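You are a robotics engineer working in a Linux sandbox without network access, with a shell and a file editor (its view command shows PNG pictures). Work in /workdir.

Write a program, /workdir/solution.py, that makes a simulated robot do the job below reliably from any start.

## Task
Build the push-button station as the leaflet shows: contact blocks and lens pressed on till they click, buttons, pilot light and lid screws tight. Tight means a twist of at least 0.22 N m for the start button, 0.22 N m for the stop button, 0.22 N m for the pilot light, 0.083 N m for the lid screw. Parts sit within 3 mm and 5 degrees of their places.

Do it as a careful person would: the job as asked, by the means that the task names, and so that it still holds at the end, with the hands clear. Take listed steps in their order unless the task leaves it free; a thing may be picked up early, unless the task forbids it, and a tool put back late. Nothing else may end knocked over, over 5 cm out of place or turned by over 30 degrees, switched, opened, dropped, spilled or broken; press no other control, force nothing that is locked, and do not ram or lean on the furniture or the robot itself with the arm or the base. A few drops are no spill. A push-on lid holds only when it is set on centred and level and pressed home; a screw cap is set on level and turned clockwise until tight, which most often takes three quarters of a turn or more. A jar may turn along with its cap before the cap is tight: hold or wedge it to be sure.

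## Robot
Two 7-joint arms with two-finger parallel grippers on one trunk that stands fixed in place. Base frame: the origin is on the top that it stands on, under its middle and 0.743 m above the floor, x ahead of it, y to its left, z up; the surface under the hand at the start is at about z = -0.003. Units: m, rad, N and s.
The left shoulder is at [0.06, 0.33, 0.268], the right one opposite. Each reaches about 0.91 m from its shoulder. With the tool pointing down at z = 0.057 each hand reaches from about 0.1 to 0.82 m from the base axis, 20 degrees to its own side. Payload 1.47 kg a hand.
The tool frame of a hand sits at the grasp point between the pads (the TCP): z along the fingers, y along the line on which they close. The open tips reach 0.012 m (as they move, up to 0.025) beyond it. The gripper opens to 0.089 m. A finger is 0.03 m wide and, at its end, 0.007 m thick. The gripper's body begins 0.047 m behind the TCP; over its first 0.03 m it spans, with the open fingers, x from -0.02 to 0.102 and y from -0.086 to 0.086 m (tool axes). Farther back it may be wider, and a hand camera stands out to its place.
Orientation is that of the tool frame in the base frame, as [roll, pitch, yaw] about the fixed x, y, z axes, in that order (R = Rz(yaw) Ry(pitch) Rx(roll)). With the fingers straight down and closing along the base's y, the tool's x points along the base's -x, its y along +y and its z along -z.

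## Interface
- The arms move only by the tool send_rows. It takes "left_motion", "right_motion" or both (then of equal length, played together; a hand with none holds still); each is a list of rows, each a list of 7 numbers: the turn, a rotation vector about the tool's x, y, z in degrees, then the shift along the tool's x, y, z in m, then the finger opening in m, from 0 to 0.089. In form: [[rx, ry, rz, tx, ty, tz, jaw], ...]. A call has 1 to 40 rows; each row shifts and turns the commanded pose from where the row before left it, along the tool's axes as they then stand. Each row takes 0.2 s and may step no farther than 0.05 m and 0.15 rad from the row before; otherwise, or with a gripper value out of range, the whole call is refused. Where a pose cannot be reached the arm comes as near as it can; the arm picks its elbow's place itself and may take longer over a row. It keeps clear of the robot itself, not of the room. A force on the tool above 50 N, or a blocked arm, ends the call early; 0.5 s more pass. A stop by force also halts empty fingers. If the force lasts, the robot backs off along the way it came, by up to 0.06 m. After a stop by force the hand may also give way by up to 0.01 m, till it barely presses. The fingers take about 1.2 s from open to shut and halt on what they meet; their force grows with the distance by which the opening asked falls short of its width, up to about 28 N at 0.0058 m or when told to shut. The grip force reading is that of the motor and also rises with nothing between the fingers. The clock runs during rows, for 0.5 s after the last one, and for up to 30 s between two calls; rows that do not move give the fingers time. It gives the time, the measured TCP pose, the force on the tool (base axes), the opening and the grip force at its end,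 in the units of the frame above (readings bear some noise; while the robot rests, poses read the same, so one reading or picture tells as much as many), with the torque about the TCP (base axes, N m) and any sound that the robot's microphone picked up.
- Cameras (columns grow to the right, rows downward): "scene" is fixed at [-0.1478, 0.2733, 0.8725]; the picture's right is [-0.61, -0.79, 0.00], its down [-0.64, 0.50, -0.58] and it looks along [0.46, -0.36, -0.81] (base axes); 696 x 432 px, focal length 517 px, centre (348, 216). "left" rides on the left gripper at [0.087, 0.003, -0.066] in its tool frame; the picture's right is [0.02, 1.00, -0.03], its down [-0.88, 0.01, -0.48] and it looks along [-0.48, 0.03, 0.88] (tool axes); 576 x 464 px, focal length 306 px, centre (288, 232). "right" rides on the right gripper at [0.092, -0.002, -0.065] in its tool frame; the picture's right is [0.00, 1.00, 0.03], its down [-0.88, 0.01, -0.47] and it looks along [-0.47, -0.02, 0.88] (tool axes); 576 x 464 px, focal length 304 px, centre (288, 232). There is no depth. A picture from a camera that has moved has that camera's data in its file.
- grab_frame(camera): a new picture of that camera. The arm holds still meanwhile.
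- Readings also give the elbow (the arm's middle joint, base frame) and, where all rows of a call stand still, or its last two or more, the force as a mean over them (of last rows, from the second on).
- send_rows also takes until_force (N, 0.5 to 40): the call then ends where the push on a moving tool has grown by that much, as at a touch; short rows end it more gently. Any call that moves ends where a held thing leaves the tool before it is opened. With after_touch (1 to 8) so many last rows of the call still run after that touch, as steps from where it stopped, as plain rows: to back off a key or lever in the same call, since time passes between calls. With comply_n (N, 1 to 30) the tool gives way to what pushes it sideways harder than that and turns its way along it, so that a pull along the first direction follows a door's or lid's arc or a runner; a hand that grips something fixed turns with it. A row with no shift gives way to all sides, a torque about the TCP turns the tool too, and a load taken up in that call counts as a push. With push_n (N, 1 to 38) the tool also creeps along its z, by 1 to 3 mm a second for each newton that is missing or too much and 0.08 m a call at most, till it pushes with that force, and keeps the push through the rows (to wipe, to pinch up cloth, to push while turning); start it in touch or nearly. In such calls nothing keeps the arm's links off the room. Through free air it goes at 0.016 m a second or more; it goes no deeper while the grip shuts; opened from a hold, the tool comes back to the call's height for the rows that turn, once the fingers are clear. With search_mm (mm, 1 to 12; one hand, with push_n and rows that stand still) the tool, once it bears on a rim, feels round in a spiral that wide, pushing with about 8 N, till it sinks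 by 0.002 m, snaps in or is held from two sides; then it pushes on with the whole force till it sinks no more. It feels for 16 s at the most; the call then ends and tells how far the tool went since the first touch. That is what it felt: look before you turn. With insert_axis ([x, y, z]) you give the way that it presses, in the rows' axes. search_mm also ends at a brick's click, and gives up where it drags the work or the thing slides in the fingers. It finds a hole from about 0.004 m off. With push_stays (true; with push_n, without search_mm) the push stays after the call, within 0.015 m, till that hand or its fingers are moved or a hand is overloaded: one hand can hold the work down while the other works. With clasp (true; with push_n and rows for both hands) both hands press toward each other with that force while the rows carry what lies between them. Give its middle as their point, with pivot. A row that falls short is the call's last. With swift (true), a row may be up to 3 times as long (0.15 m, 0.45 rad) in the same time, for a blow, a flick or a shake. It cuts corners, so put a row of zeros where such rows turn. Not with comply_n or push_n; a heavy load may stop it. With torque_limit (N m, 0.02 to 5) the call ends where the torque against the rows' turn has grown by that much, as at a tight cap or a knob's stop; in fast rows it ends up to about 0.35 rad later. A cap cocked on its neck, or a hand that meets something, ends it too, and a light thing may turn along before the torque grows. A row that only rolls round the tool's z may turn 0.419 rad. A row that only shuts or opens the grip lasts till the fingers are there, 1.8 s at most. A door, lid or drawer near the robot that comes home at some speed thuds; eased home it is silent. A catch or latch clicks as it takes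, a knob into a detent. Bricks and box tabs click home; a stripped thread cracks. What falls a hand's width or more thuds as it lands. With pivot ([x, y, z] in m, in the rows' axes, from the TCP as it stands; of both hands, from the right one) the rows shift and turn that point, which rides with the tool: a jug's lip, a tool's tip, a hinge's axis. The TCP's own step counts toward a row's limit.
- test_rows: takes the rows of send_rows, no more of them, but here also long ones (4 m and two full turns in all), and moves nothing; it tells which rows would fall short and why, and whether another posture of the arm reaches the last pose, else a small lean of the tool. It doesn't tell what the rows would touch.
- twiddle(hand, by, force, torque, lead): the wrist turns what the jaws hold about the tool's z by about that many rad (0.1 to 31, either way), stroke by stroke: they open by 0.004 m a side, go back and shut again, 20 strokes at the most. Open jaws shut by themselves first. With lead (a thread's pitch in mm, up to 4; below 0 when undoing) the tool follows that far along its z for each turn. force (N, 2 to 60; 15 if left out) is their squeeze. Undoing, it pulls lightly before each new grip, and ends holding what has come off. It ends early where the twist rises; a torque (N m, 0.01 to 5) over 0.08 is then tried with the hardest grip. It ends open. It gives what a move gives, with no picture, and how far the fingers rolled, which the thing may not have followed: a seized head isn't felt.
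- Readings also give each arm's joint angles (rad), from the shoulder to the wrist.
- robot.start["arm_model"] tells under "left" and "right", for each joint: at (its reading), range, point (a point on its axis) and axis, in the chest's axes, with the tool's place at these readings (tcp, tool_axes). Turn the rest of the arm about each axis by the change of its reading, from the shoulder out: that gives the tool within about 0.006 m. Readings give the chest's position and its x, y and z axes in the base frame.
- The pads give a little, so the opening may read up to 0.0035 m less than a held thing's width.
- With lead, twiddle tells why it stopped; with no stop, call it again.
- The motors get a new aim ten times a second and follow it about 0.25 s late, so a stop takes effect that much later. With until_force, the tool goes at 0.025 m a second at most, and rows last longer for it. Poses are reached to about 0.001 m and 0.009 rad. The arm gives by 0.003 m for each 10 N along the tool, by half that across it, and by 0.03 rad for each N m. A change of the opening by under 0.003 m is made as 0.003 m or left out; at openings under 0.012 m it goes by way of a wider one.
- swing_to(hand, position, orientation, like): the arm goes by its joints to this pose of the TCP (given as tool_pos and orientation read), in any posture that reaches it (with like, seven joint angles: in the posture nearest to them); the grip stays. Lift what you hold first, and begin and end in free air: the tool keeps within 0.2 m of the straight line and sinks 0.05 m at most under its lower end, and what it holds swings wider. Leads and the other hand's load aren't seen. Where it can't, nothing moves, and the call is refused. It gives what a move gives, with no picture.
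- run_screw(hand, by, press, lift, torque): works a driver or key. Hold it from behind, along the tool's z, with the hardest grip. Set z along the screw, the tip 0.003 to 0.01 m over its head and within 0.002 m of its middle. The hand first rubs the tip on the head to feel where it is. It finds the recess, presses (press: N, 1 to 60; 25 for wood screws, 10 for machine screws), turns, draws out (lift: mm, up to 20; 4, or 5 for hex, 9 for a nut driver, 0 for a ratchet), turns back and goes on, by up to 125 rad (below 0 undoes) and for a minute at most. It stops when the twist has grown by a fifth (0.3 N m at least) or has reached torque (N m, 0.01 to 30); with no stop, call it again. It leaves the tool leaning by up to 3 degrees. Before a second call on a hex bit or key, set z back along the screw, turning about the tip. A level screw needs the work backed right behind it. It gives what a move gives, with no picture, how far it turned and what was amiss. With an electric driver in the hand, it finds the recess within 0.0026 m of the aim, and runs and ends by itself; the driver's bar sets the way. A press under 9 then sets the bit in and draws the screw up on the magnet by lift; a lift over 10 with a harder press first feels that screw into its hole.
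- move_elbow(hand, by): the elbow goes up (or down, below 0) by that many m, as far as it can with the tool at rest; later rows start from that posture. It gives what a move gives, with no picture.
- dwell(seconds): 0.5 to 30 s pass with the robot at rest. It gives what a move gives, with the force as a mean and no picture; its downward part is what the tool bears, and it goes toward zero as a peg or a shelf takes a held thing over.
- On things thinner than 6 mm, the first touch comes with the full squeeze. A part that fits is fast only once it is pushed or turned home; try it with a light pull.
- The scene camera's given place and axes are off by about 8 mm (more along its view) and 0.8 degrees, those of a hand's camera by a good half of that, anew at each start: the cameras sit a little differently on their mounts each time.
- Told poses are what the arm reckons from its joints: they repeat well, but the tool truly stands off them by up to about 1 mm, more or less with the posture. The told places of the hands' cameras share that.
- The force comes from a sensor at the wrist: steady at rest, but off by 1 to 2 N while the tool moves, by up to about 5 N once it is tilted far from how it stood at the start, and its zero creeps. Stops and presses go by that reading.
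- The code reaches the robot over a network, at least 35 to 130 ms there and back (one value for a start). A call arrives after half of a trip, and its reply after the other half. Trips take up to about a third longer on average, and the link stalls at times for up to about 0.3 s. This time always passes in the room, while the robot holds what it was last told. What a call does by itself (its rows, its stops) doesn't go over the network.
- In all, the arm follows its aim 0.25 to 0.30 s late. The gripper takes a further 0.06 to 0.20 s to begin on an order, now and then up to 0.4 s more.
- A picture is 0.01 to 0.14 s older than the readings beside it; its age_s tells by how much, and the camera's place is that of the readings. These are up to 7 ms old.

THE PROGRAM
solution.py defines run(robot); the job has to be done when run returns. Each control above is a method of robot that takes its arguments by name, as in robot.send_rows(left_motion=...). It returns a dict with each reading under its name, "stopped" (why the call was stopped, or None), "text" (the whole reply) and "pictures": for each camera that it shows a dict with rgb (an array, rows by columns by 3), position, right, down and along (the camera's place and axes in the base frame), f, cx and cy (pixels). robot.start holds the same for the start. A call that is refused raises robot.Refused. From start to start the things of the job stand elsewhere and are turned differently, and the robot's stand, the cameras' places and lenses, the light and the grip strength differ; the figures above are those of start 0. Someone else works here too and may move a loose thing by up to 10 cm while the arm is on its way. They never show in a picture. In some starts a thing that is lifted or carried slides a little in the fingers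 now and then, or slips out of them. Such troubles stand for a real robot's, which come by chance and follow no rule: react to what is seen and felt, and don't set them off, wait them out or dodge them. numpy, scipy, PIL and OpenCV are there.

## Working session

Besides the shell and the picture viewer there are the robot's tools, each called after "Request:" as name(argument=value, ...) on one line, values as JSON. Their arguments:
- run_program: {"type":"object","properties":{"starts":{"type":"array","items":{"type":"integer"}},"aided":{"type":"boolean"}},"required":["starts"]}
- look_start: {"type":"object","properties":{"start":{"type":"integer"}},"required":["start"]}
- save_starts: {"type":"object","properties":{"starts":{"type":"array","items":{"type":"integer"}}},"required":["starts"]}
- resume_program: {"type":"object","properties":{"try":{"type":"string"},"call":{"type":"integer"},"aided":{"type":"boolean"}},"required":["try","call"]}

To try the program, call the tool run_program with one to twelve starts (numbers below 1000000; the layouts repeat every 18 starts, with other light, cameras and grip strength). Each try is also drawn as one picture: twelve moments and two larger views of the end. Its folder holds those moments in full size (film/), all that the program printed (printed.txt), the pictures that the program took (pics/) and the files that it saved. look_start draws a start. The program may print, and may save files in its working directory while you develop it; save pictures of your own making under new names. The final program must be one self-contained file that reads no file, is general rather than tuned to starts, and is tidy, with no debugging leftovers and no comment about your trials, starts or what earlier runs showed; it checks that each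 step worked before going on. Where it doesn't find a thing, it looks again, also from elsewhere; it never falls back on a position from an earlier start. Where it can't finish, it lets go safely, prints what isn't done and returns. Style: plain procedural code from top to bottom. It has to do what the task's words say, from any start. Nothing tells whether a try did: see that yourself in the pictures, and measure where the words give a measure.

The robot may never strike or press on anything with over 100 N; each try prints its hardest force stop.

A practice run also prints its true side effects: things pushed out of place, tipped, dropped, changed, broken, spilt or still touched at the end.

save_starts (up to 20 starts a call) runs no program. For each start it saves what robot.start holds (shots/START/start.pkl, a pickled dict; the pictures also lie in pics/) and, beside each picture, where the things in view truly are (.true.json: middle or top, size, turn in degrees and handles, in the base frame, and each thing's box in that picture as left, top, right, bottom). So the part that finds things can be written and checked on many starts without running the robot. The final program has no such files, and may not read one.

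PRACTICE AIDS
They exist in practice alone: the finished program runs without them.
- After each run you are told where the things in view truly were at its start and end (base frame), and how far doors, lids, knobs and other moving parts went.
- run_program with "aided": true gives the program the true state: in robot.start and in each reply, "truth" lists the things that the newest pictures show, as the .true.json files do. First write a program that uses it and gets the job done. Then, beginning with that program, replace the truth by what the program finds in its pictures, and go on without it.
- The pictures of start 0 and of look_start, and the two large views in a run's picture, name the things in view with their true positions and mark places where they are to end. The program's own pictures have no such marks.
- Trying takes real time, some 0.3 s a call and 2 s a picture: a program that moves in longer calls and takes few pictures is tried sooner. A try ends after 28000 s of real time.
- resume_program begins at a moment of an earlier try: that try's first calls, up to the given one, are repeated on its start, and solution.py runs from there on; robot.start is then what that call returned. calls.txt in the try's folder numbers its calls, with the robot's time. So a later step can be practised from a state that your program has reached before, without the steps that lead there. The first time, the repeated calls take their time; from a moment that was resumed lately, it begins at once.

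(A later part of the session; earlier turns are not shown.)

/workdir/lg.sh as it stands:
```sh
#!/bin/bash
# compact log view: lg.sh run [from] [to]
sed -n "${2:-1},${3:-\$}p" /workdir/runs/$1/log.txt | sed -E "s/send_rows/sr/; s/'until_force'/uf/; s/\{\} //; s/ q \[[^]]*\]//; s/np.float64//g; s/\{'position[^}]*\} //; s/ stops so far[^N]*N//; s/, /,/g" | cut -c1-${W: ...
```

```bash
cd /workdir && cat src/p5_survey.py
```

```text
# ---------------------------------------------------------------- maps of the table

def cell_points(z=0.0):
    return np.dstack(np.meshgrid(np.arange(MAP_SIZE[0]), np.arange(MAP_SIZE[1]), [0])) * CELL + vec(*MAP_CORNER, z)


def on_map(view, image, z):
    """The image as it falls on the map's cells at this height."""
    camera = np.array([[view["f"], 0, view["mid"][0]], [0, view["f"], view["mid"][1]], [0, 0, 1]]) @ view["C"].T
    warp = camera @ np.c_[EX * CELL, EY * CELL, vec(*MAP_CORNER, z) - view["c"]]
    ahead = warp[2, 0] * np.arange(MAP_SIZE[0]) + warp[2, 1] * np.arange(MAP_SIZE[1])[:, None] + warp[2, 2] > 0
    return cv2.warpPerspective(image, warp, MAP_SIZE, flags=cv2.INTER_NEAREST | cv2.WARP_INVERSE_MAP) * ahead


def cell_of(points):
    index = np.clip(np.round((points[..., :2] - MAP_CORNER) / CELL).astype(int), 0, np.array(MAP_SIZE) - 1)
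    return index[..., 1], index[..., 0]


def disc(cells):
    return cv2.getStructuringElement(cv2.MORPH_ELLIPSE, (2 * cells + 1, 2 * cells + 1))


def plain_patches(view):
    """Labels the smooth patches whose tint is near the table's; the wall is one of them."""
    tone = cv2.GaussianBlur(tones(view), (0, 0), 2)
    slope = np.hypot(*(cv2.Sobel(tone[..., 2], cv2.CV_32F, k, 1 - k) for k in (0, 1))) / 8
    plain = (norm(tone[..., :2] - S["tint"][view["hand"]]) < 0.15) & (slope < 0.013) & (paint(view) > 0)
    return cv2.connectedComponents(cv2.erode(np.uint8(plain), disc(3)), connectivity=4, ltype=cv2.CV_16U)[1]


def find_wall(views):
    """Grows the known table top; the wall rises at that edge of it which has plain surface beyond."""
    points, top = cell_points(), S["home"]
    patches = [on_map(view, plain_patches(view), S["table"]) * (norm(points - view["c"]) < 1.0) for view in views]
    bare = [on_map(view, paint(view), S["table"]) & bit("table") > 0 for view in views]
    plain = sum(labels > 0 for labels in patches)
    for _ in range(4):
        votes = 0
        for labels, mask in zip(patches, bare):
            known = np.bincount(labels[top & mask], minlength=labels.max() + 1) / (np.bincount(labels.ravel()) + 1)
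            votes = votes + ((known > 0.04)[labels] & mask & (labels > 0))
        pieces = cv2.connectedComponents(cv2.erode(np.uint8(S["home"] | (votes > 0.5 * plain)), disc(1)))[1]
        top = pieces == np.median(pieces[S["home"]])
    S["top"] = top
    top, plain = (points[::3, ::3][mask[::3, ::3]] for mask in (top, plain > 0))
    best = -1
    for azimuth in range(-75, 76):
        normal = turn(EZ, azimuth)[:, 0]
        edge = np.percentile(top @ normal, 99.8)
        score = np.sum(top @ normal > edge - 0.05) * (50 + np.sum(np.abs(plain @ normal - edge - 0.1) < 0.08))
        if score > best:
            best, S["wall"] = score, (normal, edge + 0.012)


def carve(view):
    """Lowers the height map wherever the view looks through to the bare table."""
    bare = cv2.erode(np.uint8(paint(view) & bit("table") > 0), disc(1))
    for height in LAYERS:
        clear = on_map(view, bare, S["table"] + height) > 0
        S["height"][clear] = np.minimum(S["height"][clear], height)
        if abs(height - 0.15) < MM:
            S["aloft"] &= ~clear


def colour_votes(views, colours, z):
    """Per cell, the share of the views that show these colours at this height; near views count more."""
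    votes, seen = np.zeros((2,) + MAP_SIZE[::-1], np.float32)
    for view in views:
        x, y = (np.float32(MAP_CORNER[k] + CELL * np.arange(MAP_SIZE[k]) - view["c"][k]) for k in (0, 1))
        weight = np.maximum(x ** 2 + y[:, None] ** 2 + np.float32(view["c"][2] ** 2), 0.14) ** -2
        flat = on_map(view, paint(view), z)
        votes += weight * np.mean([flat & bit(colour) > 0 for colour in colours], 0, np.float32)
        seen += weight * (flat > 0)
    return votes / np.maximum(seen, 1e-6)


# ---------------------------------------------------------------- finding parts

def views_of(point, views, most):
    """The nearest views that have the point in sight."""
    showing = [view for view in views if unblocked(view, point + lattice([EX, EY], [0.01] * 2, 0.01)).all()]
    return sorted(showing, key=lambda view: norm(view["c"] - point))[:most]


def main_colour(kind):
    marks = {"base": "black", "lid": "yellow", "box": "yellow", "lens": "amber", "screw": "metal", "start": "green",
             "stop": "red", "pilot": "white", "driver": "red"}
    return marks.get(kind.split()[0], kind.split()[0])


def likely_places(kind, way, views, allowed):
    """Where patches of the kind's colour and size show in the views."""
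    body = resting(kind, way, np.zeros(3))
    shape = body["shape"]
    marked = (shape["colour"] == COLOURS.index(main_colour(kind))) & ((shape["normal"] @ way.T)[:, 2] > 0.5)
    top = to_world(body, shape["skin"][marked] if marked.any() else shape["skin"])
    colours = {"white": ("white", "bright", "bright")}.get(main_colour(kind), [main_colour(kind)])
    votes = colour_votes(views, colours, np.median(top[:, 2])) * allowed
    if kind == "screw":
        votes *= cv2.dilate(opened(S["height"] > 0, 4), disc(1)) == 0
    width = max(0.7 * np.sqrt(top[:, :2].var(0).sum()) / CELL, 1.5)
    soft = cv2.GaussianBlur(votes, (0, 0), width)
    halo = cv2.GaussianBlur(votes, (0, 0), 2.5 * width)
    peaks = (soft == cv2.dilate(soft, disc(int(width)))) & (soft > 0.1) & (halo < 0.75 * soft)
    return cell_points(middle(body)[2])[peaks][np.argsort(-(soft - 1.7 * halo)[peaks])]


def handle_places(views):
    """Where the screwdriver's colours show one over the other, above a wooden stand."""
    votes = sum(colour_votes(views, [colour], S["table"] + z) for colour, z in (("wood", 0.035), ("black", 0.165), ("red", 0.2)))
    votes = cv2.GaussianBlur(votes, (0, 0), 3) * open_ground()
    peaks = (votes == cv2.dilate(votes, disc(25))) & (votes > 0.8)
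    return cell_points()[peaks][np.argsort(-votes[peaks])]


def settled(body, views, others):
    """The best fit within some millimetres of the body's place on the table, with its mark."""
    shift = best_shift(body, views, lattice([EX, EY], [6 * MM] * 2, 0.6 * MM), 1.5, others)[0]
    fits = [refine({**body, "t": body["t"] + k * shift}, views, ON_TABLE, others, reaches=(6, 4, 3, 2, 2, 1)) for k in (0, 1)]
    return max(({**fit, "mark": judge(fit, views, others)} for fit in fits), key=lambda fit: fit["mark"])


def search(kind, way, place, views, span=None, others=()):
    """The best fit of a part that rests this way near the place, with its mark."""
    size = norm(np.ptp(S["shapes"][kind]["cloud"], axis=0))
    span = span or 0.006 + 0.15 * size
    shifts = lattice([EX, EY], [span] * 2, max(span / 9, 1.2 * MM))
    trials = []
    for yaw in np.arange(0, 1 if is_round(kind) and abs(way[2, 2]) > 0.99 else 360, 4 if size > 0.1 else 12):
        body = resting(kind, turn(EZ, yaw) @ way, place)
        shift, score = best_shift(body, views, shifts, 2.0, others)
        trials.append((score, {**body, "t": body["t"] + shift}))
    scores = np.array([score for score, _ in trials])
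    peaks = np.flatnonzero((scores >= np.roll(scores, 1)) & (scores >= np.roll(scores, -1)))
    fits = [refine(trials[k][1], views, ON_TABLE, others) for k in peaks[np.argsort(-scores[peaks])][:4]]
    if kind == "screw":
        fits += [turned(fit, turn(EZ, 180)) for fit in fits[:2]]
    fits = [settled(fit, views, others) if size > 0.1 or kind == "screw" else fit for fit in fits]
    return max(({**fit, "mark": judge(fit, views, others)} for fit in fits), key=lambda fit: fit["mark"])


def tracked(body, views, others):
    """The best fit of a large part that may have been pushed some way, from coarse to fine."""
    for span, sway in ((0.11, 10), (0.05, 4), (0.02, 1.5), (0.008, 0.6)):
        shifts = lattice([EX, EY], [span] * 2, span / 12.5)
        trials = [turned(body, turn(EZ, k * sway)) for k in range(-4, 5)]
        body, (shift, _) = max(((trial, best_shift(trial, views, shifts, 2.0, others)) for trial in trials), key=lambda pair: pair[1][1])
        body["t"] += shift
    return settled(body, views, others)


def is_large(kind):
    return kind in ("base", "lid", "box")


def convincing(fit):
    return fit["mark"] > (0.2 if fit["kind"] == "base" else 0.26)


def overlap(a, b):
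    """The larger share of either body's outline points that lie within the other."""
    return max(inside(one["shape"], to_body(one, to_world(two, two["shape"]["cloud"][::5])), 1.5 * MM).mean()
               for one, two in ((a, b), (b, a)))


def face_down(body, views):
    """Whether the body is a plate whose lettering ought to show and does not."""
    strip = to_world(body, (lattice([EX, EY], [11, 2.5], 0.7) + vec(0, -24, 4)) * MM)
    contrasts = [np.log(sample(view["soft"], project(view, strip)).mean(1) + 6).std() * norm(view["c"] - body["t"])
                 for view in views if unblocked(view, strip).all()]
    return family(body["kind"]) == "plate" and body["R"][2, 2] > 0.7 and np.median(contrasts or 1) < 0.018


def rated(fit, views):
    """The fit with its merit, which is its mark less what other things right beside it make doubtful."""
    if face_down(fit, views):
        fit = {**fit, "t": to_world(fit, 4 * MM * EZ), "R": fit["R"] @ turn(EY, 180)}
    return {**fit, "merit": fit["mark"] * (0.2 + 0.8 * surround(fit, views, "table") ** 2)}


def sightings(kind, ways, views, allowed, most):
    """Fits of this kind at the likeliest places that no other part takes, the best first."""
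    found, allowed = [], allowed & (cv2.dilate(footprints(placed()), disc(2)) == 0)
    for way in ways:
        for place in likely_places(kind, way, views, allowed)[:most]:
            near = views_of(place, views, 3)
            if near:
                found.append(rated(search(kind, way, place, near), near))
    distinct = []
    for fit in sorted(found, key=lambda fit: -fit["merit"]):
        if all(overlap(fit, other) < 0.4 for other in distinct + placed()):
            distinct.append(fit)
    return distinct


def filled(mask):
    """The cells within the outline of the mask."""
    cells = np.zeros(MAP_SIZE[::-1], np.uint8)
    return cv2.fillConvexPoly(cells, cv2.convexHull(cv2.findNonZero(np.uint8(mask))), 1) if mask.any() else cells


def table_top():
    return filled(S["top"]) > 0


def open_ground():
    """The table top within reach, but for the robot's feet and the leaflet."""
    points, covered = cell_points()[..., :2], (S["height"] > 0) & table_top()
    leaflet = opened(covered & (points @ S["wall"][0][:2] > S["wall"][1] - 0.3), 35)
    leaflet = cv2.dilate(cv2.dilate(leaflet, disc(17)) & opened(covered, 12), disc(7))
    return (cv2.erode(filled(S["top"]), disc(8)) > leaflet) & (from_columns(points) > 0.065) & (from_columns(points) < 0.88)


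def find_parts(views):
    """Takes the parts that the views leave no doubt about; the colourful ones come first."""
    allowed = open_ground()
    kinds = {part["kind"] for part in S["parts"] if part["t"] is None} - {"driver"}
    for kind in sorted(kinds, key=lambda kind: (main_colour(kind) not in HUES, is_round(kind), kind)):
        wanted = [part for part in S["parts"] if part["kind"] == kind and part["t"] is None]
        for part, fit in zip(wanted, sightings(kind, resting_ways(kind)[:1], views, allowed, 16 if kind == "screw" else 8)):
            if fit["merit"] > max(0.26, 0.85 * fit["mark"] * (family(kind) in ("plate", "screw"))):
                part.update(fit)


def footprints(parts):
    mask = np.zeros(MAP_SIZE[::-1], np.uint8)
    for part in parts:
        cells = np.int32(cell_of(to_world(part, part["shape"]["cloud"]))[::-1]).T.copy()
        cv2.fillConvexPoly(mask, cv2.convexHull(cells), 1)
    return mask


def opened(mask, cells):
    return cv2.morphologyEx(np.uint8(mask), cv2.MORPH_OPEN, disc(cells))


def map_fixtures():
    """Points on all that stands on the table but the parts: stands, the screwdriver, the leaflet and the robot."""
    parts, points = footprints(part for part in placed() if part is not S["driver"]), cell_points()
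    standing, from_wall = (S["height"] > 0.006) & table_top(), S["wall"][1] - points @ S["wall"][0]
    cores = opened(standing & (cv2.dilate(parts, disc(4)) == 0), 3)
    height = S["height"] * standing * cv2.dilate(cores, disc(4)) * (cv2.dilate(parts, disc(1)) == 0)
    S["height"][(height == 0) & (cv2.dilate(parts, disc(8)) > 0)] = 0
    handle = cv2.dilate(opened(S["aloft"] & (height > 0.03), 3), disc(2)) > 0
    low = (cv2.dilate(np.uint8(handle), disc(22)) == 0) & S["wooden"]
    height[low] = np.minimum(height[low], 0.025)
    height[handle] = np.maximum(height[handle], 0.23)
    if "stand" in S:
        around = norm((points - S["stand"]["t"])[..., :2]) < 0.07
        height[around] = np.minimum(height[around], 0.075)
    leaflet = opened((height > 0) & (from_wall > 0) & (from_wall < 0.3), 35)
    if leaflet.any():
        foot = np.percentile(from_wall[leaflet > 0], 99.5) + 0.006
        face = (cv2.dilate(leaflet, disc(18)) > 0) & (from_wall < foot)
        height[face] = np.minimum(S["height"] * (height > 0), 2.4 * (foot - from_wall))[face]
    for hand in HANDS:
        out = (points - shoulder(hand))[..., :2]
        height[np.abs(out).max(-1) < 0.08] = 0.003 * (height > 0)[np.abs(out).max(-1) < 0.08]
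        height[norm(out) < 0.066] = 0.02
        height[norm(out) < 0.056] = LAYERS[-1]
    height[norm(points) < 0.056] = LAYERS[-1]
    clouds = []
    for low, high in zip(LAYERS, LAYERS[1:]):
        above = np.uint8(height > low + MM)
        outer = (above > cv2.erode(above, disc(2))) | (above > 0) & (height < high + MM)
        gap = 2 if low < 0.06 else 4
        clouds.append(points[::gap, ::gap][outer[::gap, ::gap]] + EZ * (S["table"] + high - 2 * MM))
    S["fixtures"], S["taken"] = np.vstack(clouds), (height > 0) | ~table_top()


# ---------------------------------------------------------------- looking around

def snap(hand):
    """A picture from the hand. It hangs free for that, so its force and twist readings are the sensor's zero."""
    picture = S["robot"].grab_frame(camera=hand)["pictures"][hand]
    S["unloaded"][hand], S["untwisted"] = reading(hand, "force"), reading(hand, "wrist_torque")[2]
    return make_view(picture, hand, tool(hand), float(reading(hand, "width")))


def camera_pose(hand, target, distance, R):
    """The tool pose with these axes whose camera has the target in its middle."""
    place, along = S["camera"][hand]
    return target - R @ (place + distance * along), R


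def learn_tint(hand, views):
    """The table's tint in this hand's camera, from the ground between the shoulders and the hands."""
    points = cell_points(S["table"])[S["home"]][::20]
    seen = np.vstack([sample(tones(view), project(view, points[unblocked(view, points)]))[:, :2] for view in views])
    tint = np.median(seen, 0)
    for radius in (0.15, 0.08, 0.06):
        tint = np.median(seen[norm(seen - tint) < max(radius, np.percentile(norm(seen - tint), 10))], 0)
    S["tint"][hand] = tint


def begin(robot):
    S.update(robot=robot, last=robot.start, scale=1.0, table=-0.005, working="left", camera={}, aim={},
             tint={}, level={}, jaw={hand: OPEN for hand in HANDS}, mount={hand: np.zeros(6) for hand in HANDS},
             wall=(EX, 0.55), shapes=kit_shapes(), height=np.full(MAP_SIZE[::-1], LAYERS[-1], np.float32),
             aloft=np.ones(MAP_SIZE[::-1], bool), brace=None, heard="", avoid=[], shaken=False,
             unloaded={hand: np.zeros(3) for hand in HANDS})
    S["in a row"], S["steps"] = 0, [[{"kind": kind, "seat": vec(*seat)} for kind, *seat in step] for step in STEPS]
    S["base"], S["driver"] = {"kind": "base"}, {"kind": "driver"}
    S["parts"] = [S["base"], *sum(S["steps"], []), S["driver"]]
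    for part in S["parts"]:
        part.update(shape=S["shapes"][part["kind"]], t=None)
    S["in vain"] = {kind: [] for kind in S["shapes"]}
    load_arms(robot.start)
    corners, S["resting"] = [], {hand: spine(hand, reading(hand, "joint angles")) for hand in HANDS}
    for hand in HANDS:
        picture, (p, R) = robot.start["pictures"][hand], tool(hand)
        S["camera"][hand] = ((picture["position"] - p) @ R, picture["along"] @ R)
        corners += [shoulder(hand) * [1, 0.6, 0] + 0.04 * EX, 0.75 * p]
    S["ahead"] = (tool("left")[0] + tool("right")[0]) / 2
    home = cv2.convexHull(np.int32(cell_of(np.array(corners))[::-1]).T.copy())
    S["home"] = cv2.fillConvexPoly(np.zeros(MAP_SIZE[::-1], np.uint8), home, 1) > 0
    S["fixtures"] = lattice([EX, EY], [0.6, 0.8], 0.03) + vec(0.5, 0, 0.25)


def look_around(hand):
    """Pictures all round from near the hand's start; they also show how its camera sits."""
    p, R = tool(hand)
    out = (p - shoulder(hand)) * [1, 1, 0]
    move(hand, vec(*p[:2], max(p[2], 0.36)))
    place, views = vec(*(shoulder(hand) + unit(out) * min(norm(out), 0.36))[:2], 0.36), []
    side = np.sign(np.cross(out, R[:, 0])[2])
    for roll, jaw in ((135, OPEN), (45, 0.05), (-45, 0.015), (-135, OPEN)):
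        S["jaw"][hand] = jaw
        move(hand, place, pointing_down(heading(out) + side * roll))
        views.append(snap(hand))
    rough_mount(hand, views)
    for view in views:
        set_mount(view, S["mount"][hand])
    learn_tint(hand, views)
    return views


def view_from(hand, target, distance, leans, azimuths=range(0, 360, 30)):
    """A picture with the target in its middle, from the easiest of these poses; None if there is none."""
    choices = [(azimuth, lean) for azimuth in azimuths for lean in leans]
    poses = [camera_pose(hand, target, distance, pointing_down(*choice)) for choice in choices]
    q, cost = postures(hand, poses)
    cost += [0.04 * abs(lean - leans[0]) + 0.2 * norm(rotvec(R.T @ tool(hand)[1])) for (_, lean), (_, R) in zip(choices, poses)]
    cloud = obstacles(coarse=True)
    for k in np.argsort(cost)[:np.isfinite(cost).sum()]:
        points = spine(hand, q[k])
        if min(path_clearance(hand, *zip(poses[k]), cloud), arm_clearance(points, cloud), self_clearance(hand, points) - 0.02) > 0.02:
            work_with(hand)
            return snap(hand) if fly(hand, *poses[k]) else None
    return None


def close_ups(hand, target, distance, leans=(0, 14, -10, 28), count=3):
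    """Pictures of the target from all round."""
    sector = 360 // count
    views = [view_from(hand, target, distance, leans, range(first, first + sector - 30, 20)) for first in range(0, 360, sector)]
    return [view for view in views if view]


def nearest_hand(point):
    return min(HANDS, key=lambda hand: norm(point - shoulder(hand)))


def sweep(offset):
    """Pictures straight down on the table, in rows along the wall."""
    normal, distance = S["wall"]
    along = np.cross(EZ, normal)
    centre = S["ahead"] @ along
    spots = [normal * (distance - back - offset) + along * (centre + side + offset) + 0.41 * EZ
             for side in (0.42, 0.21, 0, -0.21, -0.42) for back in (0.26, 0.5)]
    views, top = [], table_top()
    for hand in sorted(HANDS, key=lambda hand: hand != S["working"]):
        for spot in spots:
            if nearest_hand(spot) == hand and top[cell_of(spot)]:
                views.append(view_from(hand, spot, 0, (28, 14, 0)))
    return [view for view in views if view]


def calibrate(views):
    """Finds the lid and the base, and from them the kit's scale, the table's height and the cameras' seats."""
    base, (lid,) = S["base"], S["steps"][2]
    base["t"] = lid["t"] = None
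    fits = []
    for S["scale"] in (0.95, 1.0, 1.05):
        fits += [(fit["mark"], S["scale"], fit) for fit in sightings("lid", [np.eye(3)], views, open_ground(), 2)]
    need(fits, "the lid was not found")
    _, S["scale"], fit = max(fits, key=lambda entry: entry[0])
    lid.update(fit)
    fine_mount(nearest_hand(lid["t"]), views, [lid], (6, 4, 3, 2, 2, 1))
    S["table"] = lid["t"][2]
    fits = sightings("base", [np.eye(3)], views, open_ground(), 3)
    need(fits, "the base was not found")
    base.update(fits[0])
    map_fixtures()
    scales = []
    for hand in sorted(HANDS, key=lambda hand: hand != nearest_hand(lid["t"])):
        near = min((lid, base), key=lambda part: norm(part["t"] - shoulder(hand)) + 0.25 * (part is base))
        close = close_ups(hand, middle(near), 0.2) or close_ups(hand, middle(near), 0.33, (28, -14, 42))
        need(close, "there is no view of the station")
        views += close
        for _ in range(2):
            fit = search(near["kind"], np.eye(3), middle(near), close)
            if fit["mark"] > judge(near, close):
                near.update(fit)
            fine_mount(hand, views, [base, lid])
        need(judge(near, close) > 0.25, f"the {near['kind']} was not found")
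        S["table"] = S["level"][hand] = near["t"][2]
        scales += [S["scale"]] * len(close) * (2 if near is lid else 1)
    S["scale"] = np.mean(scales)
    base["t"][2] = lid["t"][2] = S["table"]


def propped(fit, views, others):
    """Fits near this one in which the part lies on or against something."""
    tips = [np.eye(3)] + [turn(turn(EZ, k) @ np.cross(EZ, fit["R"][:, 1] + 0.01 * EX), 14) for k in range(0, 360, 90)]
    found = []
    for tip in tips[:1 if is_round(fit["kind"]) else 5]:
        body = refine(turned({**fit, "t": fit["t"] + 5 * MM * EZ}, tip), views, LOOSE, others, reaches=(12, 10, 8, 6, 4, 3, 2, 2))
        tilted = angle_between(body["R"][2], fit["R"][2]) > 3.5 and (fit["kind"] == "driver" or not is_round(fit["kind"]))
        if to_world(body, body["shape"]["cloud"])[:, 2].min() - S["table"] > (-2.5 if tilted else 2.5) * MM:
            found.append({**body, "mark": judge(body, views, others) - 0.1})
    return found


def inspect(kind, place):
    """The best fit, in close-ups, of a part of this kind near the place; None if there is no view of it."""
    hand, distance = nearest_hand(place), 0.24 if is_large(kind) or kind == "driver" else 0.17
    views = close_ups(hand, place, distance) or close_ups(hand, place, distance + 0.1, (14, 28, -14, 42))
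    others = [part for part in placed() if norm(middle(part) - place) < 0.12]
    near, fits = norm((cell_points() - place)[..., :2]) < 0.03, []
    for k, way in enumerate(resting_ways(kind)[:1 if family(kind) == "plate" else 3] if views else []):
        fit = search(kind, way, [*likely_places(kind, way, views, near), place][0], views, others=others)
        fits += [{**fit, "mark": fit["mark"] - 0.02 * k} for fit in [fit] + propped(fit, views, others)]
    return rated(max(fits, key=lambda fit: fit["mark"]), views) if fits else None


def pick_out(part, views, allowed):
    """Checks the likeliest sightings of the part from near by and takes the best, if it convinces.
    Places that were checked in vain before fall back in the queue."""
    kind, fits = part["kind"], []
    found = [fit for fit in sightings(kind, resting_ways(kind), views, allowed, 16 if kind == "screw" else 6) if fit["merit"] > 0.06]
    found.sort(key=lambda fit: -fit["merit"] * 0.4 ** sum(norm(middle(fit) - place) < 0.015 for place in S["in vain"][kind]))
    for sighting in found[:3]:
        if all(fit["merit"] < 0.3 and fit["mark"] < 0.5 for fit in fits):
            fit = inspect(kind, middle(sighting))
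            if fit and (fit["mark"] > 0.3 or kind == "screw" and fit["merit"] > 0.22):
                fits += [fit] if all(overlap(fit, other) < 0.4 for other in placed()) else []
            else:
                S["in vain"][kind].append(middle(sighting))
    if fits:
        part.update(max(fits, key=lambda fit: fit["mark"] + fit["merit"]))
        map_fixtures()


def look_near(part, hint):
    """Looks for a part on the table round the place where it was last seen."""
    place = vec(*hint[:2], S["table"])
    near = norm(cell_points(S["table"]) - place) < 0.25
    pick_out(part, close_ups(nearest_hand(place), place, 0.3, (14, 28, 0, -14)), open_ground() & near)


def look_on_station(part):
    """Looks for a part that has come to lie in the base or on the lid."""
    base, kind, fits = S["base"], part["kind"], []
    views, over = close_ups(nearest_hand(base["t"]), middle(base), 0.2), cv2.dilate(footprints([base]), disc(8)) > 0
    others = [base] + [other for other in placed() if other.get("seated")]
    for level in np.array((4, 11, 24, 37) if base["kind"] == "base" else (59, 62)) * MM * S["scale"]:
        lowered = [{**view, "c": view["c"] - level * EZ} for view in views]
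        for way in resting_ways(kind)[:1 if family(kind) == "plate" else 3]:
            for place in likely_places(kind, way, lowered, over)[:3]:
                fit = search(kind, way, place, lowered, others=[{**other, "t": other["t"] - level * EZ} for other in others])
                fits.append({**fit, "t": fit["t"] + level * EZ})
    for fit in sorted(fits, key=lambda fit: -fit["mark"])[:4]:
        fits += [{**tipped, "mark": tipped["mark"] + 0.07} for tipped in propped(fit, views, others)]
    fits = [fit for fit in fits if fit["mark"] > 0.36 and all(overlap(fit, other) < 0.3 for other in others[1:])]
    if fits:
        part.update(rated(max(fits, key=lambda fit: fit["mark"]), views))


def look_for(part):
    """Finds a part whose place is not known."""
    for offset in (0.04, -0.06):
        if part["t"] is None:
            pick_out(part, sweep(offset), open_ground())
        if part["t"] is None and part is not S["base"]:
            look_on_station(part)
    need(part["t"] is not None, f"the {part['kind']} was not found")


def survey():
    """Finds the wall, the fixtures and the parts."""
    views = look_around("left") + look_around("right")
    find_wall(views)
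    park("right")
    for offset in (0, 0.08, -0.08):
        views += sweep(offset)
        find_wall(views)
        for view in views:
            carve(view)
        S["wooden"] = cv2.dilate(opened(colour_votes(views, ["wood"], S["table"] + 0.01) > 0.6, 3), disc(10)) > 0
        if attempt(calibrate, views):
            break
    need(len(S["level"]) == 2, "the base and the lid were not found")
    find_parts(views)
    map_fixtures()
    for part in reversed(S["parts"][:-1]):
        if part["t"] is None:
            pick_out(part, views, open_ground())
    S["handles"] = handle_places(views)
```

```bash
cd /workdir && cat src/p4_motion.py; sed -n 1,75p src/p1_geom.py
```

```text
# ---------------------------------------------------------------- arms: kinematics and room

def load_arms(start):
    chest, axes = np.array(start["chest position"]), np.array(start["chest axes"]).T
    S["arm"] = {}
    for hand in HANDS:
        model = start["arm_model"][hand]
        S["arm"][hand] = {"at": np.array(model["at"]), "range": np.array(model["range"]),
                          "point": np.array(model["point"]) @ axes.T + chest, "axis": unit(model["axis"]) @ axes.T,
                          "tcp": axes @ model["tcp"] + chest, "R": spin(rotvec(axes @ np.array(model["tool_axes"]).T))}


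def shoulder(hand):
    return S["arm"][hand]["point"][0]


def from_columns(points):
    """The level distance from the nearest of the shoulders and the mast between them."""
    return np.min([norm(points[..., :2] - foot[:2]) for foot in (*map(shoulder, HANDS), 0 * EZ)], 0)


def other_hand(hand):
    return HANDS[1 - HANDS.index(hand)]


def forward(hand, q):
    """Tool places, tool axes, joint points and joint axes for an array of postures."""
    arm = S["arm"][hand]
    R, t, points, axes = np.tile(np.eye(3), (len(q), 1, 1)), np.zeros((len(q), 3)), [], []
    for i, (point, axis) in enumerate(zip(arm["point"], arm["axis"])):
        points.append(R @ point + t)
        axes.append(R @ axis)
        R = R @ spin(np.outer(q[:, i] - arm["at"][i], axis))
        t = points[-1] - R @ point
    return R @ arm["tcp"] + t, R @ arm["R"], np.stack(points, 1), np.stack(axes, 1)


def inverse(hand, p, R, q, rounds=30, margin=0.02):
    """Postures with a high elbow for arrays of poses, starting from q, and what they miss by."""
    low, high = S["arm"][hand]["range"].T + [[margin], [-margin]]
    low[5] = 2 * margin
    for k in range(rounds):
        p0, R0, points, axes = forward(hand, q)
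        miss = np.c_[p - p0, 0.3 * rotvec(R @ R0.transpose(0, 2, 1))][..., None]
        JT = np.concatenate([np.cross(axes, p0[:, None] - points), 0.3 * axes], 2)
        drift = (-q * [0, 0, 0.3, 0, 0.05, 0, 0] * (k < rounds - 5))[..., None]
        for _ in range(2):
            J = JT.transpose(0, 2, 1)
            step = (drift + JT @ np.linalg.solve(J @ JT + 1e-4 * np.eye(6), miss - J @ drift))[..., 0]
            JT = JT * ~((q <= low) & (step < 0) | (q >= high) & (step > 0))[..., None]
        q = np.clip(q + step / np.maximum(1, np.abs(step).max(1, keepdims=True) / 0.5), low, high)
    return q, norm(miss[..., 0])


def strain(hand, q):
    """A cost that grows as postures near a joint's stop, a stretched arm or a straight wrist."""
    low, high = S["arm"][hand]["range"].T
    slack = np.minimum(q - low, high - q)
    return (np.sum(np.maximum(0.45 - slack, 0) ** 2, 1) * 12 + np.abs(q[:, 2]) + 0.25 * np.abs(q[:, 4])
            + 0.08 * np.abs(q[:, 6]) + 4 * np.maximum(0.9 - q[:, 3], 0) + 3 * np.maximum(0.45 - q[:, 5], 0)
            + np.maximum(-0.9 - q[:, 1], 0) + np.maximum(np.abs(q[:, 4]) - 1.3, 0))


def postures(hand, poses):
    """The easiest posture for each pose and its cost, which is infinite out of reach."""
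    p, R = (np.array([pose[k] for pose in poses]) for k in (0, 1))
    wrist = p - 0.25 * R[:, :, 2] - shoulder(hand)
    swivel = np.arctan2(wrist[:, 1], wrist[:, 0]) * np.sign(S["arm"][hand]["axis"][0][2])
    seeds = np.repeat([[0, 0, 0, 2, 0, 1.2, roll] for roll in (-2.0, 0.0, 2.0)], len(p), axis=0)
    seeds[:, 0] = np.tile(swivel, 3)
    q, miss = inverse(hand, np.tile(p, (3, 1)), np.tile(R, (3, 1, 1)), seeds, margin=0.08)
    cost = (strain(hand, q) + (miss > 0.5 * MM) * (100 + 1000 * miss)).reshape(3, -1)
    return q.reshape(3, -1, 7)[cost.argmin(0), np.arange(len(p))], np.where(cost.min(0) < 100, cost.min(0), np.inf)


def gripper_boxes(jaw):
    """Low and high corners of the boxes that hold one half of the gripper, in tool axes."""
    w, t = jaw / MM / 2, pad_tip(jaw) / MM
    return np.array([[(-15.7, w, -47), (15.7, w + 7, t + 1)], [(-7.5, w, -47), (7.5, w + 14, t - 14)],
                     [(-19, w, -47), (19, w + 28, t - 38)], [(-20, 0, -80), (20, max(w + 42, 60), -47)],
                     [(20, 0, -140), (102, 24, -47)], [(-40, 0, -150), (40, 60, -77)],
                     [(-56, 0, -117), (-20, 16, -81)], [(-46, 0, -290), (46, 46, -150)]]) * MM


def lowest(boxes, up):
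    """The least height of the gripper's boxes over the tool point, for an upward way in tool axes."""
    ups = np.array([up, up * [1, -1, 1]])[:, None]
    return np.minimum(boxes[:, 0] * ups, boxes[:, 1] * ups).sum(-1).min()


def over_table(p, R, jaw):
    return p[2] - S["table"] + lowest(gripper_boxes(jaw)[2:], R[2])


def clearance(p, R, jaw, cloud):
    """The gripper's distance from the cloud and the wall; the table counts for all but the fingers."""
    boxes, (normal, distance) = gripper_boxes(jaw), S["wall"]
    least = min(over_table(p, R, jaw), distance - p @ normal + lowest(boxes, -normal @ R) - 0.05)
    local = (cloud - p) @ R
    local[:, 1] = np.abs(local[:, 1])
    local = local[(local[:, 1] < 0.13) & (np.abs(local[:, 0] - 0.03) < 0.12) & (local[:, 2] < 0.07)]
    for k, (low, high) in enumerate(boxes):
        out = np.maximum(low - local, local - high)
        gap = norm(np.maximum(out, 0)).min(initial=0.04)
        least = min(least, gap if k < 3 else gap - 4 * MM)
    return min(least, 0.036)


def spine(hand, q):
    """Points along the arm: six from the wrist to the elbow, then the upper arm, the hand and its camera."""
    p, R, points = (value[0] for value in forward(hand, q[None])[:3])
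    return np.vstack([np.linspace(points[5], points[3], 6), np.linspace(points[2], points[1], 5),
                      p + np.array([(0, 0, -0.24), (0, 0, -0.17), (0, 0, -0.1), (0.06, 0, -0.1)]) @ R.T])


def arm_clearance(points, cloud):
    """The distance of the arm along these points from the table, the wall and the cloud."""
    forearm = points[:6]
    tall = cloud[cloud[:, 2] > forearm[:, 2].min() - 0.11]
    return min(norm(tall[:, None] - forearm).min(initial=1.0), forearm[:, 2].min() - S["table"],
               S["wall"][1] - (forearm @ S["wall"][0]).max() - 0.03) - 0.06


def self_clearance(hand, points, other=None):
    """Its distance from the mast and from the other arm as it rests."""
    other = S["resting"][other_hand(hand)] if other is None else other
    return min(norm(points[:, :2]).min() - 0.095, norm(other[:, None] - points).min() - 0.135)


def placed(without=()):
    """The parts whose places are known and that are in no hand; what is seated goes with the base."""
    parts = [part for part in S["parts"] if part["t"] is not None and "held" not in part
             and not any(part is other for other in without)]
    return [part for part in parts if not part.get("seated") or parts[0] is S["base"]]


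def obstacles(without=(), coarse=False, held=True):
    """Points on the fixtures, on the placed parts and, unless that is to be planned anew, on the hand that holds the station."""
    cloud = np.vstack([S["fixtures"]] + [to_world(part, part["shape"]["cloud"]) for part in placed(without)]
                      + ([S["brace"]["cloud"]] if held and S["brace"] else []))
    if coarse:
        cell = np.floor(cloud / 0.012).astype(np.int64) @ [1, 1000, 1000000]
        cloud = cloud[np.unique(cell, return_index=True)[1]]
    return cloud


# ---------------------------------------------------------------- arms: moves

def lose(part, how):
    """Gives up the step, as the part is no longer where it was thought to be; the base's old place stays barred meanwhile."""
    part.update(hint=middle(part), t=part["t"] if part is S["base"] else None, seated=False)
    part.pop("held", None)
    raise RuntimeError(f"the {part['kind']} {how}")


def command(control, **arguments):
    """Calls the robot and follows what the hands hold."""
    reply = S["last"] = getattr(S["robot"], control)(**arguments)
    S["heard"] += str(reply.get("heard", ""))
    for part in S["parts"]:
        if "held" in part:
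            hold(part["held"], part, *part["in hand"])
            if "left the tool" in str(reply["stopped"]) or reading(part["held"], "width") < part["width"] - 4 * MM:
                lose(part, "slipped out of the fingers")
    return reply


def hold(hand, part, offset, axes):
    """Notes how the part sits in the hand."""
    p, R = tool(hand)
    part.update({"held": hand, "in hand": (offset, axes), "t": p + R @ offset, "R": R @ axes})


def reading(hand, name):
    return np.array(S["last"][f"{hand}_{name}"], float)


def tool(hand):
    return reading(hand, "tool_pos"), Rotation.from_euler("xyz", reading(hand, "orientation")).as_matrix()


def aim(hand):
    """The pose from which the next row starts: the last one asked, unless the free tool reads otherwise."""
    (p, R), (p0, R0) = tool(hand), S["aim"].get(hand, tool(hand))
    if norm(reading(hand, "force") - S["unloaded"][hand]) > 2.5:
        return p0, R0
    if norm(p - p0) > 1.3 * MM or norm(rotvec(R0.T @ R)) > 0.012:
        return p, R
    return p0 + 0.3 * (p - p0), R0 @ spin(0.3 * rotvec(R0.T @ R))


def send(hand, rows, **options):
    for first in range(0, len(rows), 40):
        motion = [[float(value) for value in row] for row in rows[first:first + 40]]
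        reply = command("send_rows", **{f"{hand}_motion": motion}, **options)
        if reply["stopped"] or "push_n" in options:
            S["aim"].pop(hand, None)
        if reply["stopped"]:
            break
    return reply


def hold_still(hand, rows=1, **options):
    return send(hand, [[0] * 6 + [S["jaw"][hand]]] * rows, **options)


def set_jaw(hand, jaw):
    S["jaw"][hand] = float(np.clip(jaw, 0, OPEN))
    hold_still(hand)
    return float(reading(hand, "width"))


def move(hand, p, R=None, step=0.035, **options):
    """Takes the tool along a straight line."""
    p0, R0 = aim(hand)
    twist = np.zeros(3) if R is None else rotvec(R0.T @ R)
    count = int(np.ceil(max(norm(p - p0) / step, norm(twist) / 0.13, 1)))
    rows = [[*np.degrees(twist / count), *((p - p0) @ R0 @ spin(twist * k / count) / count), S["jaw"][hand]]
            for k in range(count)]
    S["aim"][hand] = p, R0 if R is None else R
    return send(hand, rows, **options)


def line_poses(start, end, gap=0.03):
    twist = rotvec(start[1].T @ end[1])
    shares = np.linspace(0, 1, int(max(norm(end[0] - start[0]) / gap, norm(twist) / 0.25)) + 2)
    return start[0] + np.outer(shares, end[0] - start[0]), start[1] @ spin(np.outer(shares, twist))


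def follow(hand, q, start, end):
    """The posture in which a straight move ends, or None where the arm cannot follow it."""
    for p, R in zip(*line_poses(start, end, 0.06)):
        q, miss = inverse(hand, p[None], R[None], q[None], 8)
        q = q[0]
        if miss[0] > MM:
            return None
    return q


def path_clearance(hand, places, axes, cloud):
    """The least room that the gripper and what it holds have along these poses."""
    least = min(clearance(p, R, max(S["jaw"][hand], 0.04), cloud) for p, R in zip(places, axes))
    for part in S["parts"]:
        if part.get("held") == hand:
            offset, axes_in_hand = part["in hand"]
            points = to_world({**part, "t": offset, "R": axes_in_hand}, part["shape"]["outline"])
            for p, R in zip(places, axes):
                world = points @ R.T + p
                near = cloud[(cloud[:, 2] > world[:, 2].min() - 0.04) & (norm(cloud - p) < 0.2)]
                least = min(least, norm(near[:, None] - world).min(initial=1.0) - 0.008, world[:, 2].min() - S["table"])
    return least


def raised(hand, pose, q, height):
    """The pose lifted to a height: clear of the robot's columns, off the wrist's stop and within the arm's length."""
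    p, R, arm = vec(*pose[0][:2], max(pose[0][2], height)), pose[1], S["arm"][hand]
    rise = p[2] - pose[0][2]
    outs = p + np.clip(0.23 - from_columns(p), 0, rise) * np.array([turn(EZ, azimuth)[:, 0] for azimuth in range(-60, 61, 20)])
    p = outs[np.argmax(from_columns(outs) + 0.3 * outs[:, 0])]
    roll = np.clip(np.clip(q[6], -2.7, 2.7) - q[6], -4 * rise, 4 * rise)
    wrist = p - 0.25 * R[:, 2] - shoulder(hand)
    excess = norm(wrist[:2]) - np.sqrt(max(0.68 ** 2 - wrist[2] ** 2, 0.01))
    return p - unit(wrist * [1, 1, 0]) * np.clip(excess, 0, rise), R @ spin(roll * arm["axis"][6] @ arm["R"])


def is_clear(hand, start, end, cloud):
    """Whether a straight move has room enough, or at least nearly as much as its ends have."""
    places, axes = line_poses(start, end, 0.015)
    ends = path_clearance(hand, places[[0, -1]], axes[[0, -1]], cloud)
    return path_clearance(hand, places, axes, cloud) >= min(0.02, 0.8 * ends - MM, ends)


def swing_clearance(hand, q0, q1, cloud):
    path = q0 + np.outer(np.linspace(0, 1, int(np.abs(q1 - q0).max() / 0.12) + 4), q1 - q0)
    (places, axes), spines = forward(hand, path)[:2], [spine(hand, q) for q in path[::2]]
    return min(path_clearance(hand, places, axes, cloud), places[:, 2].min() - S["table"] - 0.04,
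               *(min(arm_clearance(points, cloud), self_clearance(hand, points) + 0.015) for points in spines))


def work_with(hand):
    """Clears the other hand away and takes over the table's height as this hand reckons it."""
    if S["working"] != hand:
        if not S["brace"]:
            park(S["working"])
        step = S["level"].get(hand, S["table"]) - S["table"]
        for part in placed():
            part["t"] = part["t"] + EZ * step
        S.update(working=hand, table=S["table"] + step)


def travel(hand, p, R):
    """Takes the hand from free air to a pose in free air, over whatever stands between."""
    work_with(hand)
    arrived = fly(hand, p, R)
    if S["brace"] and not arrived:
        S["avoid"].append((S["brace"]["hand"], *S["brace"]["pose"]))
    need(arrived, f"the {hand} arm did not get through")


def park_pose(hand):
    """Out to the hand's side or, where the wall is near, up beside its shoulder."""
    side, (normal, distance) = np.sign(shoulder(hand)[1]), S["wall"]
    room = distance - shoulder(hand) @ normal - 0.19
    azimuth, out = side * 80, vec(0.44, 0, 0.08)
    if room < max(0.25, turn(EZ, azimuth) @ out @ normal):
        azimuth, out = heading(normal) - side * np.degrees(np.arccos(np.clip(room / 0.26, -1, 1))), vec(0.26, 0, 0.2)
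    return shoulder(hand) + turn(EZ, azimuth) @ out, pointing_down(azimuth)


def park(hand):
    fly(hand, *park_pose(hand))
    S["resting"] = {side: spine(side, postures(side, [park_pose(side)])[0][0]) for side in HANDS}


def swing(hand, q, pose=None, splits=3):
    """Goes by the joints to a posture. A wide arc is done in halves, so that the robot does not cut it short."""
    path = np.linspace(reading(hand, "joint angles"), q, 9)
    places, axes = forward(hand, path)[:2]
    chord, pose = np.linspace(places[0], places[-1], 30), pose or (places[-1], axes[-1])
    if not splits or norm(places[:, None] - chord).min(1).max() < 0.12 and places[:, 2].min() > chord[:, 2].min() - 0.035:
        try:
            command("swing_to", hand=hand, position=pose[0].tolist(), like=q.tolist(),
                    orientation=Rotation.from_matrix(pose[1]).as_euler("xyz").tolist())
            S["aim"][hand] = pose
            return not S["last"]["stopped"]
        except S["robot"].Refused:
            splits = min(splits, 1)
    return splits > 0 and swing(hand, path[4], None, splits - 1) and swing(hand, q, pose, splits - 1)


def swing_route(hand, q0, q1, cloud, room, direct):
    """The postures by which the arm gets from one to the other: directly, or drawn in on the way."""
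    for share in (1,) if direct else (0.5, 0.7, 0.3):
        via = q0 + share * (q1 - q0)
        if share < 1:
            via[1:6] = -0.45, 0, 2.15, 0, 1.44
        if swing_clearance(hand, q0, via, cloud) > room and (share == 1 or swing_clearance(hand, via, q1, cloud) > room):
            return [via, q1][share == 1:]
    return []


def goes_straight(hand, pose, q1, cloud):
    """Whether a straight move gets to the pose unhindered, and in about this posture."""
    q = follow(hand, reading(hand, "joint angles"), tool(hand), pose)
    return q is not None and np.abs(q - q1).max() < 0.5 and is_clear(hand, tool(hand), pose, cloud)


def fly(hand, p, R):
    cloud, start, q0 = obstacles(coarse=True), tool(hand), reading(hand, "joint angles")
    q1 = postures(hand, [(p, R)])[0][0]
    if norm(p - start[0]) < 0.15 and norm(rotvec(start[1].T @ R)) < 0.6 and goes_straight(hand, (p, R), q1, cloud):
        return not move(hand, p, R)["stopped"]
    for room, direct, height in itertools.product((0.018, 0.004, 0), (True, False), (0.09, 0.12, 0.15, 0.19, 0.25, 0.32, 0.39)):
        over_start, over_goal = raised(hand, start, q0, S["table"] + height), raised(hand, (p, R), q1, S["table"] + height)
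        qa, qb = follow(hand, q0, start, over_start), follow(hand, q1, (p, R), over_goal)
        stages = [] if qb is None else swing_route(hand, q0 if qa is None else qa, qb, cloud, room, direct)
        if stages and is_clear(hand, start, over_start, cloud) and is_clear(hand, over_goal, (p, R), cloud):
            if norm(over_start[0] - start[0]) > 5 * MM and move(hand, *over_start)["stopped"]:
                return False
            if not all(swing(hand, q, over_goal if q is stages[-1] else None) for q in stages):
                if S["last"]["stopped"] or not goes_straight(hand, over_goal, qb, cloud) or move(hand, *over_goal)["stopped"]:
                    return False
            return (norm(over_goal[0] - p) < 2 * MM or not move(hand, p, R)["stopped"]) and norm(tool(hand)[0] - p) < 0.01
    return False
"""Builds the push-button station of the leaflet with two arms and their hand cameras."""
import itertools

import cv2
import numpy as np
from scipy.spatial.transform import Rotation

MM = 0.001
EX, EY, EZ = np.eye(3)
HANDS = ("left", "right")
COLOURS = ("table", "red", "green", "blue", "white", "black", "yellow", "amber", "wood", "metal", "bright", "any")
HUES = {"red": (-35, 25, 0.4), "amber": (-80, -36, 0.45), "yellow": (-100, -66, 0.5), "green": (-175, -115, 0.35),
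        "blue": (90, 150, 0.3), "wood": (-90, -20, 0.25)}
OPEN = 0.089
CELL, MAP_CORNER, MAP_SIZE = 0.002, np.array([-0.15, -0.9]), (640, 900)
LAYERS = np.r_[0:0.06:0.005, 0.06:0.32:0.015]
ON_TABLE = (0.01, 0.01, 0.0003, 0.003, 0.003, 0.3)
LOOSE = (0.01, 0.01, 0.01, 0.2, 0.2, 0.3)

# The leaflet's steps: each part with its seat in the base's frame, in mm.
STEPS = ([(f"{colour} block", 26 * k - 65, 4, 3.6) for k, colour in enumerate("green green red red white blue".split())],
         [("black grommet", -98.5, -9, 7), ("white grommet", 98.5, -9, 7)],
         [("lid", 0, 0, 24.1)],
         [("green plate", -52, 4, 58), ("red plate", 0, 4, 58), ("white plate", 52, 4, 58)],
         [("start button", -52, 4, 48.7), ("pilot button", 52, 4, 48.7)],
         [("stop button", 0, 4, 48.7)],
         [("screw", -90, 19, 44), ("screw", 90, 19, 44)],
         [("lens", 52, 4, 73.9)])
# Per family, in mm over the seat: where a part first meets the station, where it rests once it is in, and
# the highest rest that still counts as in; then how far up the part the fingertips stay, and its symmetry.
FITS = {"block": (7.4, 3.5, 5.6, 24, 180), "grommet": (17, 0, 2.5, 11, 180), "lid": (31, 0, 2.3, 10, 360),
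        "plate": (2.5, 0, 1.5, 0.9, 360), "button": (13.3, 5.3, 8.5, 16, 30), "screw": (14, 10.5, 11.5, 7, 15),
        "lens": (8, 4, 6, 2, 30)}
S = {}


def need(condition, complaint):
    if not condition:
        raise RuntimeError(complaint)


# ---------------------------------------------------------------- geometry

def unit(v):
    v = np.asarray(v, float)
    return v / (np.linalg.norm(v, axis=-1, keepdims=True) + 1e-12)


def norm(v):
    return np.linalg.norm(v, axis=-1)


def vec(x, y, z):
    return np.array([x, y, z], float)


def spin(vector):
    return Rotation.from_rotvec(vector).as_matrix()


def turn(axis, degrees):
    return spin(unit(axis) * np.radians(degrees))


def rotvec(R):
    return Rotation.from_matrix(R).as_rotvec()


def angle_between(a, b):
    return np.degrees(np.arccos(np.clip(unit(a) @ unit(b), -1, 1)))


def heading(v):
    return np.degrees(np.arctan2(v[1], v[0]))
```

```bash
cd /workdir && cat dev/sub.py; cat dev/hooks_task.py dev/full.py; cat sb.sh lq.sh; ls dev | tr '\n' ' '; ls runs | tail -12 | tr '\n' ' '; df -h . | tail -1
```

```text
def sub(f,a,b):
    import glob
    f=glob.glob('/workdir/src/%s*'%f)[0] if len(f)==2 else f
    s=open(f).read(); assert s.count(a)==1,(f,a,s.count(a)); open(f,'w').write(s.replace(a,b))
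def redef(name,new):
    """replace a top-level function in whichever source file has it"""
    import glob,re
    for f in glob.glob('/workdir/src/p*.py'):
        s=open(f).read(); m=re.search(r'^def %s\(.*?(?=^(?:def |# ---|[A-Z_]+ = )|\Z)'%name,s,re.S|re.M)
        if m:
            tail='\n\n' if m.end()<len(s) else ''
            open(f,'w').write(s[:m.start()]+(new.strip('\n')+'\n'+tail if new.strip() else '')+s[m.end():]); return
    raise KeyError(name)

def _wrap(name,before=None,after=None):
    f=globals()[name]
    def g(*a,**k):
        st=before(*a,**k) if before else None; t=time.process_time()
        r=f(*a,**k)
        if after: after(r,st,time.process_time()-t,*a,**k)
        return r
    g.__name__=name; globals()[name]=g
def _deg(R): return np.degrees(rotvec(R)).round(1).tolist()
_print=print
def print(*a): _print('[%d]'%_N[0],*a); log('!!',*a)
_wrap('convincing',after=lambda r,st,t,fit: r or note('UNCONVINCING',fit['kind'],round(fit['mark'],2)))
_wrap('refit',lambda p,v:dict(p),lambda r,st,t,p,v:note('refit',p['kind'],mm(p['t']-st['t']),_deg(p['R']@st['R'].T)[2],round(p['mark'],2)))
_wrap('fit_in_hand',lambda h,p,v:dict(p),lambda r,st,t,h,p,v:note('inhand',p['kind'],mm((middle(p)-middle(st))@tool(h)[1]),_deg(p['in hand'][1]@st['in hand'][1].T),round(judge(p,[v]),2)))
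_wrap('next_carry',after=lambda r,st,t,p,*a:note('plancpu %.1f'%t))
_wrap('take',lambda p,pl,*a:note('take',p['kind'],round(pl[0],2),*([pl[1],mm(middle(p)),'grip',mm(pl[2]['p']),'w',mm(pl[2]['width']),'lean',round(angle_between(grip_pose(p,pl[2])[1][:,2],-EZ)),round(angle_between(grip_pose(pl[3],pl[2])[1][:,2],-EZ)),'to',pl[3].get('yaw',mm(pl[3]['t']))] if pl[1] else [])))
_wrap('over_seat',after=lambda r,st,t,p,b=None:note('over',p['kind'],r.round(1).tolist(),'seen' if b else ''))
def _sw(r,st,t,p,v): note('sits',p['kind'],bool(r),len(v),round(judge(refine(seat_pose(p,0 if p['kind']!='screw' else 4),v,(2*MM,2*MM,MM,.02,.02,.03),in_sight_of(p)),v,in_sight_of(p)),2))
_wrap('sits_well',after=_sw)
_wrap('inspect',after=lambda r,st,t,k,pl,*a:r and note('inspect',k,mm(pl),round(r['mark'],2),*([mm(middle(r)),r['R'][2].round(2).tolist()] if 't' in r else []),'cpu %.1f'%t))
_wrap('brace',after=lambda r,st,t,j,*a:note('brace',S['brace']['hand'],mm(S['brace']['p']),round(S['brace']['cost'],2),r,'cpu %.1f'%t))
_wrap('wring',after=lambda r,st,t,*a:note('wring',round(r,3)))
_wrap('survey',after=lambda *a:(show_parts(),pickle.dump(S['robot'].start,open('start.pkl','wb'))))
def _att(action,*a):
    if action.__name__!='calibrate': checkpoint(str(_N[0]))
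    log('==',action.__name__,a[0]['kind'] if a and isinstance(a[0],dict) else '','cpu %.0f'%time.process_time())
_wrap('attempt',_att)

def _guard(f):
    def g(robot):
        try: f(robot)
        except Exception:
            import traceback; log(traceback.format_exc()); _print('CRASH')
    return g
run=_guard(run)
class _Abort(Exception): pass
_LIM={'set':6,'time':4500}; _SB=[0]
def _chk(*a):
    if time.time()-_T0>_LIM['time']: raise _Abort('time')
    if _SB[0]>=_LIM['set']: raise _Abort('setbacks')
def _cnt(r,*a): _SB[0]+=(not r)
_wrap('attempt',_chk,_cnt); _wrap('snap',lambda *a: time.time()-_T0>_LIM['time']+200 and _chk())
def _tb(r,st,t,h,p):
    note('TRUE',[(x['name'][:12],mm(x['centre']),x['yaw'],x['tilt']) for x in _TR if 'box base' in x['name'] or norm(np.array(x['centre'])-middle(p))<0.008])
_wrap('confirm_seat',after=_tb)
_LIM.update(set=16,time=8000)
#!/bin/bash
# sb.sh RUN [before] : context of each setback
for n in $(grep -n '^!!' /workdir/runs/$1/log.txt | cut -d: -f1 | sed -n "${3:-1,\$}p"); do echo "--- $1 line $n"; W=${W:-210} /workdir/lg.sh $1 $((n-${2:-8})) $n | sed -E 's/ T \[[^]]*\]//; s/ [0-9.]+\/[0-9]+ / /'; done
#!/bin/bash
W=330 /workdir/lg.sh "$@" | sed -E 's/ T \[[^]]*\]//' | grep -v -E "swing_to [lr]|^[0-9]+ [0-9./]+ sr . [0-9]+ \[[^]]*\] F \[-?0\.[0-9],-?0\.[0-9],-?0\.[0-9]\] w [0-9.]+ g [0-9.]+$" | awk '/^   # [-0-9.]+ \[/{printf "%s",$0; next}{printf "\n%s",$0}'; echo
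a.out b.out c1.pkl c1.py c2.pkl c2.py c3.pkl c3.py c4.py c5.py c6.py c7.py canda.pkl candb.pkl diag.py dry.py e1.py e2.py e3.py e4.py e5.py e6.py e7.py e8.py e9.py full.py hooks0.py hooks_log.py hooks_task.py kin0.py lib0.py m0.pkl m0b.pkl mont.py near.pkl noblocks.py o1.py o2.py o3.py o4.py o5.py o6.py o7.py o8.py off.py only.py p1_geom.py p3_vision.py s0.pkl s1.pkl s11.pkl s2.pkl s3.pkl s7.pkl screws.pkl st stat.py sub.py sv.py t1.py t10.py t11.py t12.py t13.py t14.py t15.py t16.py t17.py t18.py t19.py t2.py t20.py t21.py t22.py t23.out t23.py t24.out t24.py t3.py t30.py t31.py t32.py t33.py t34.py t35.py t36.py t4.py t40.py t5.py t6.py t60.py t61.py t62.py t63.py t64.py t65.py t66.py t67.py t68.py t7.py t8.py t9.py tm.py tp.py u1.py u2.py u3.py u4.py u5.py u6.py vis_dev.py vw.py wr.py x.py 045_start32 045_start33 046_start34 046_start35 046_start36 046_start37 046_start38 046_start40 046_start44 046_start45 046_start47 046_start48 /dev/vda        252G  9.9G   72G  13% /
```

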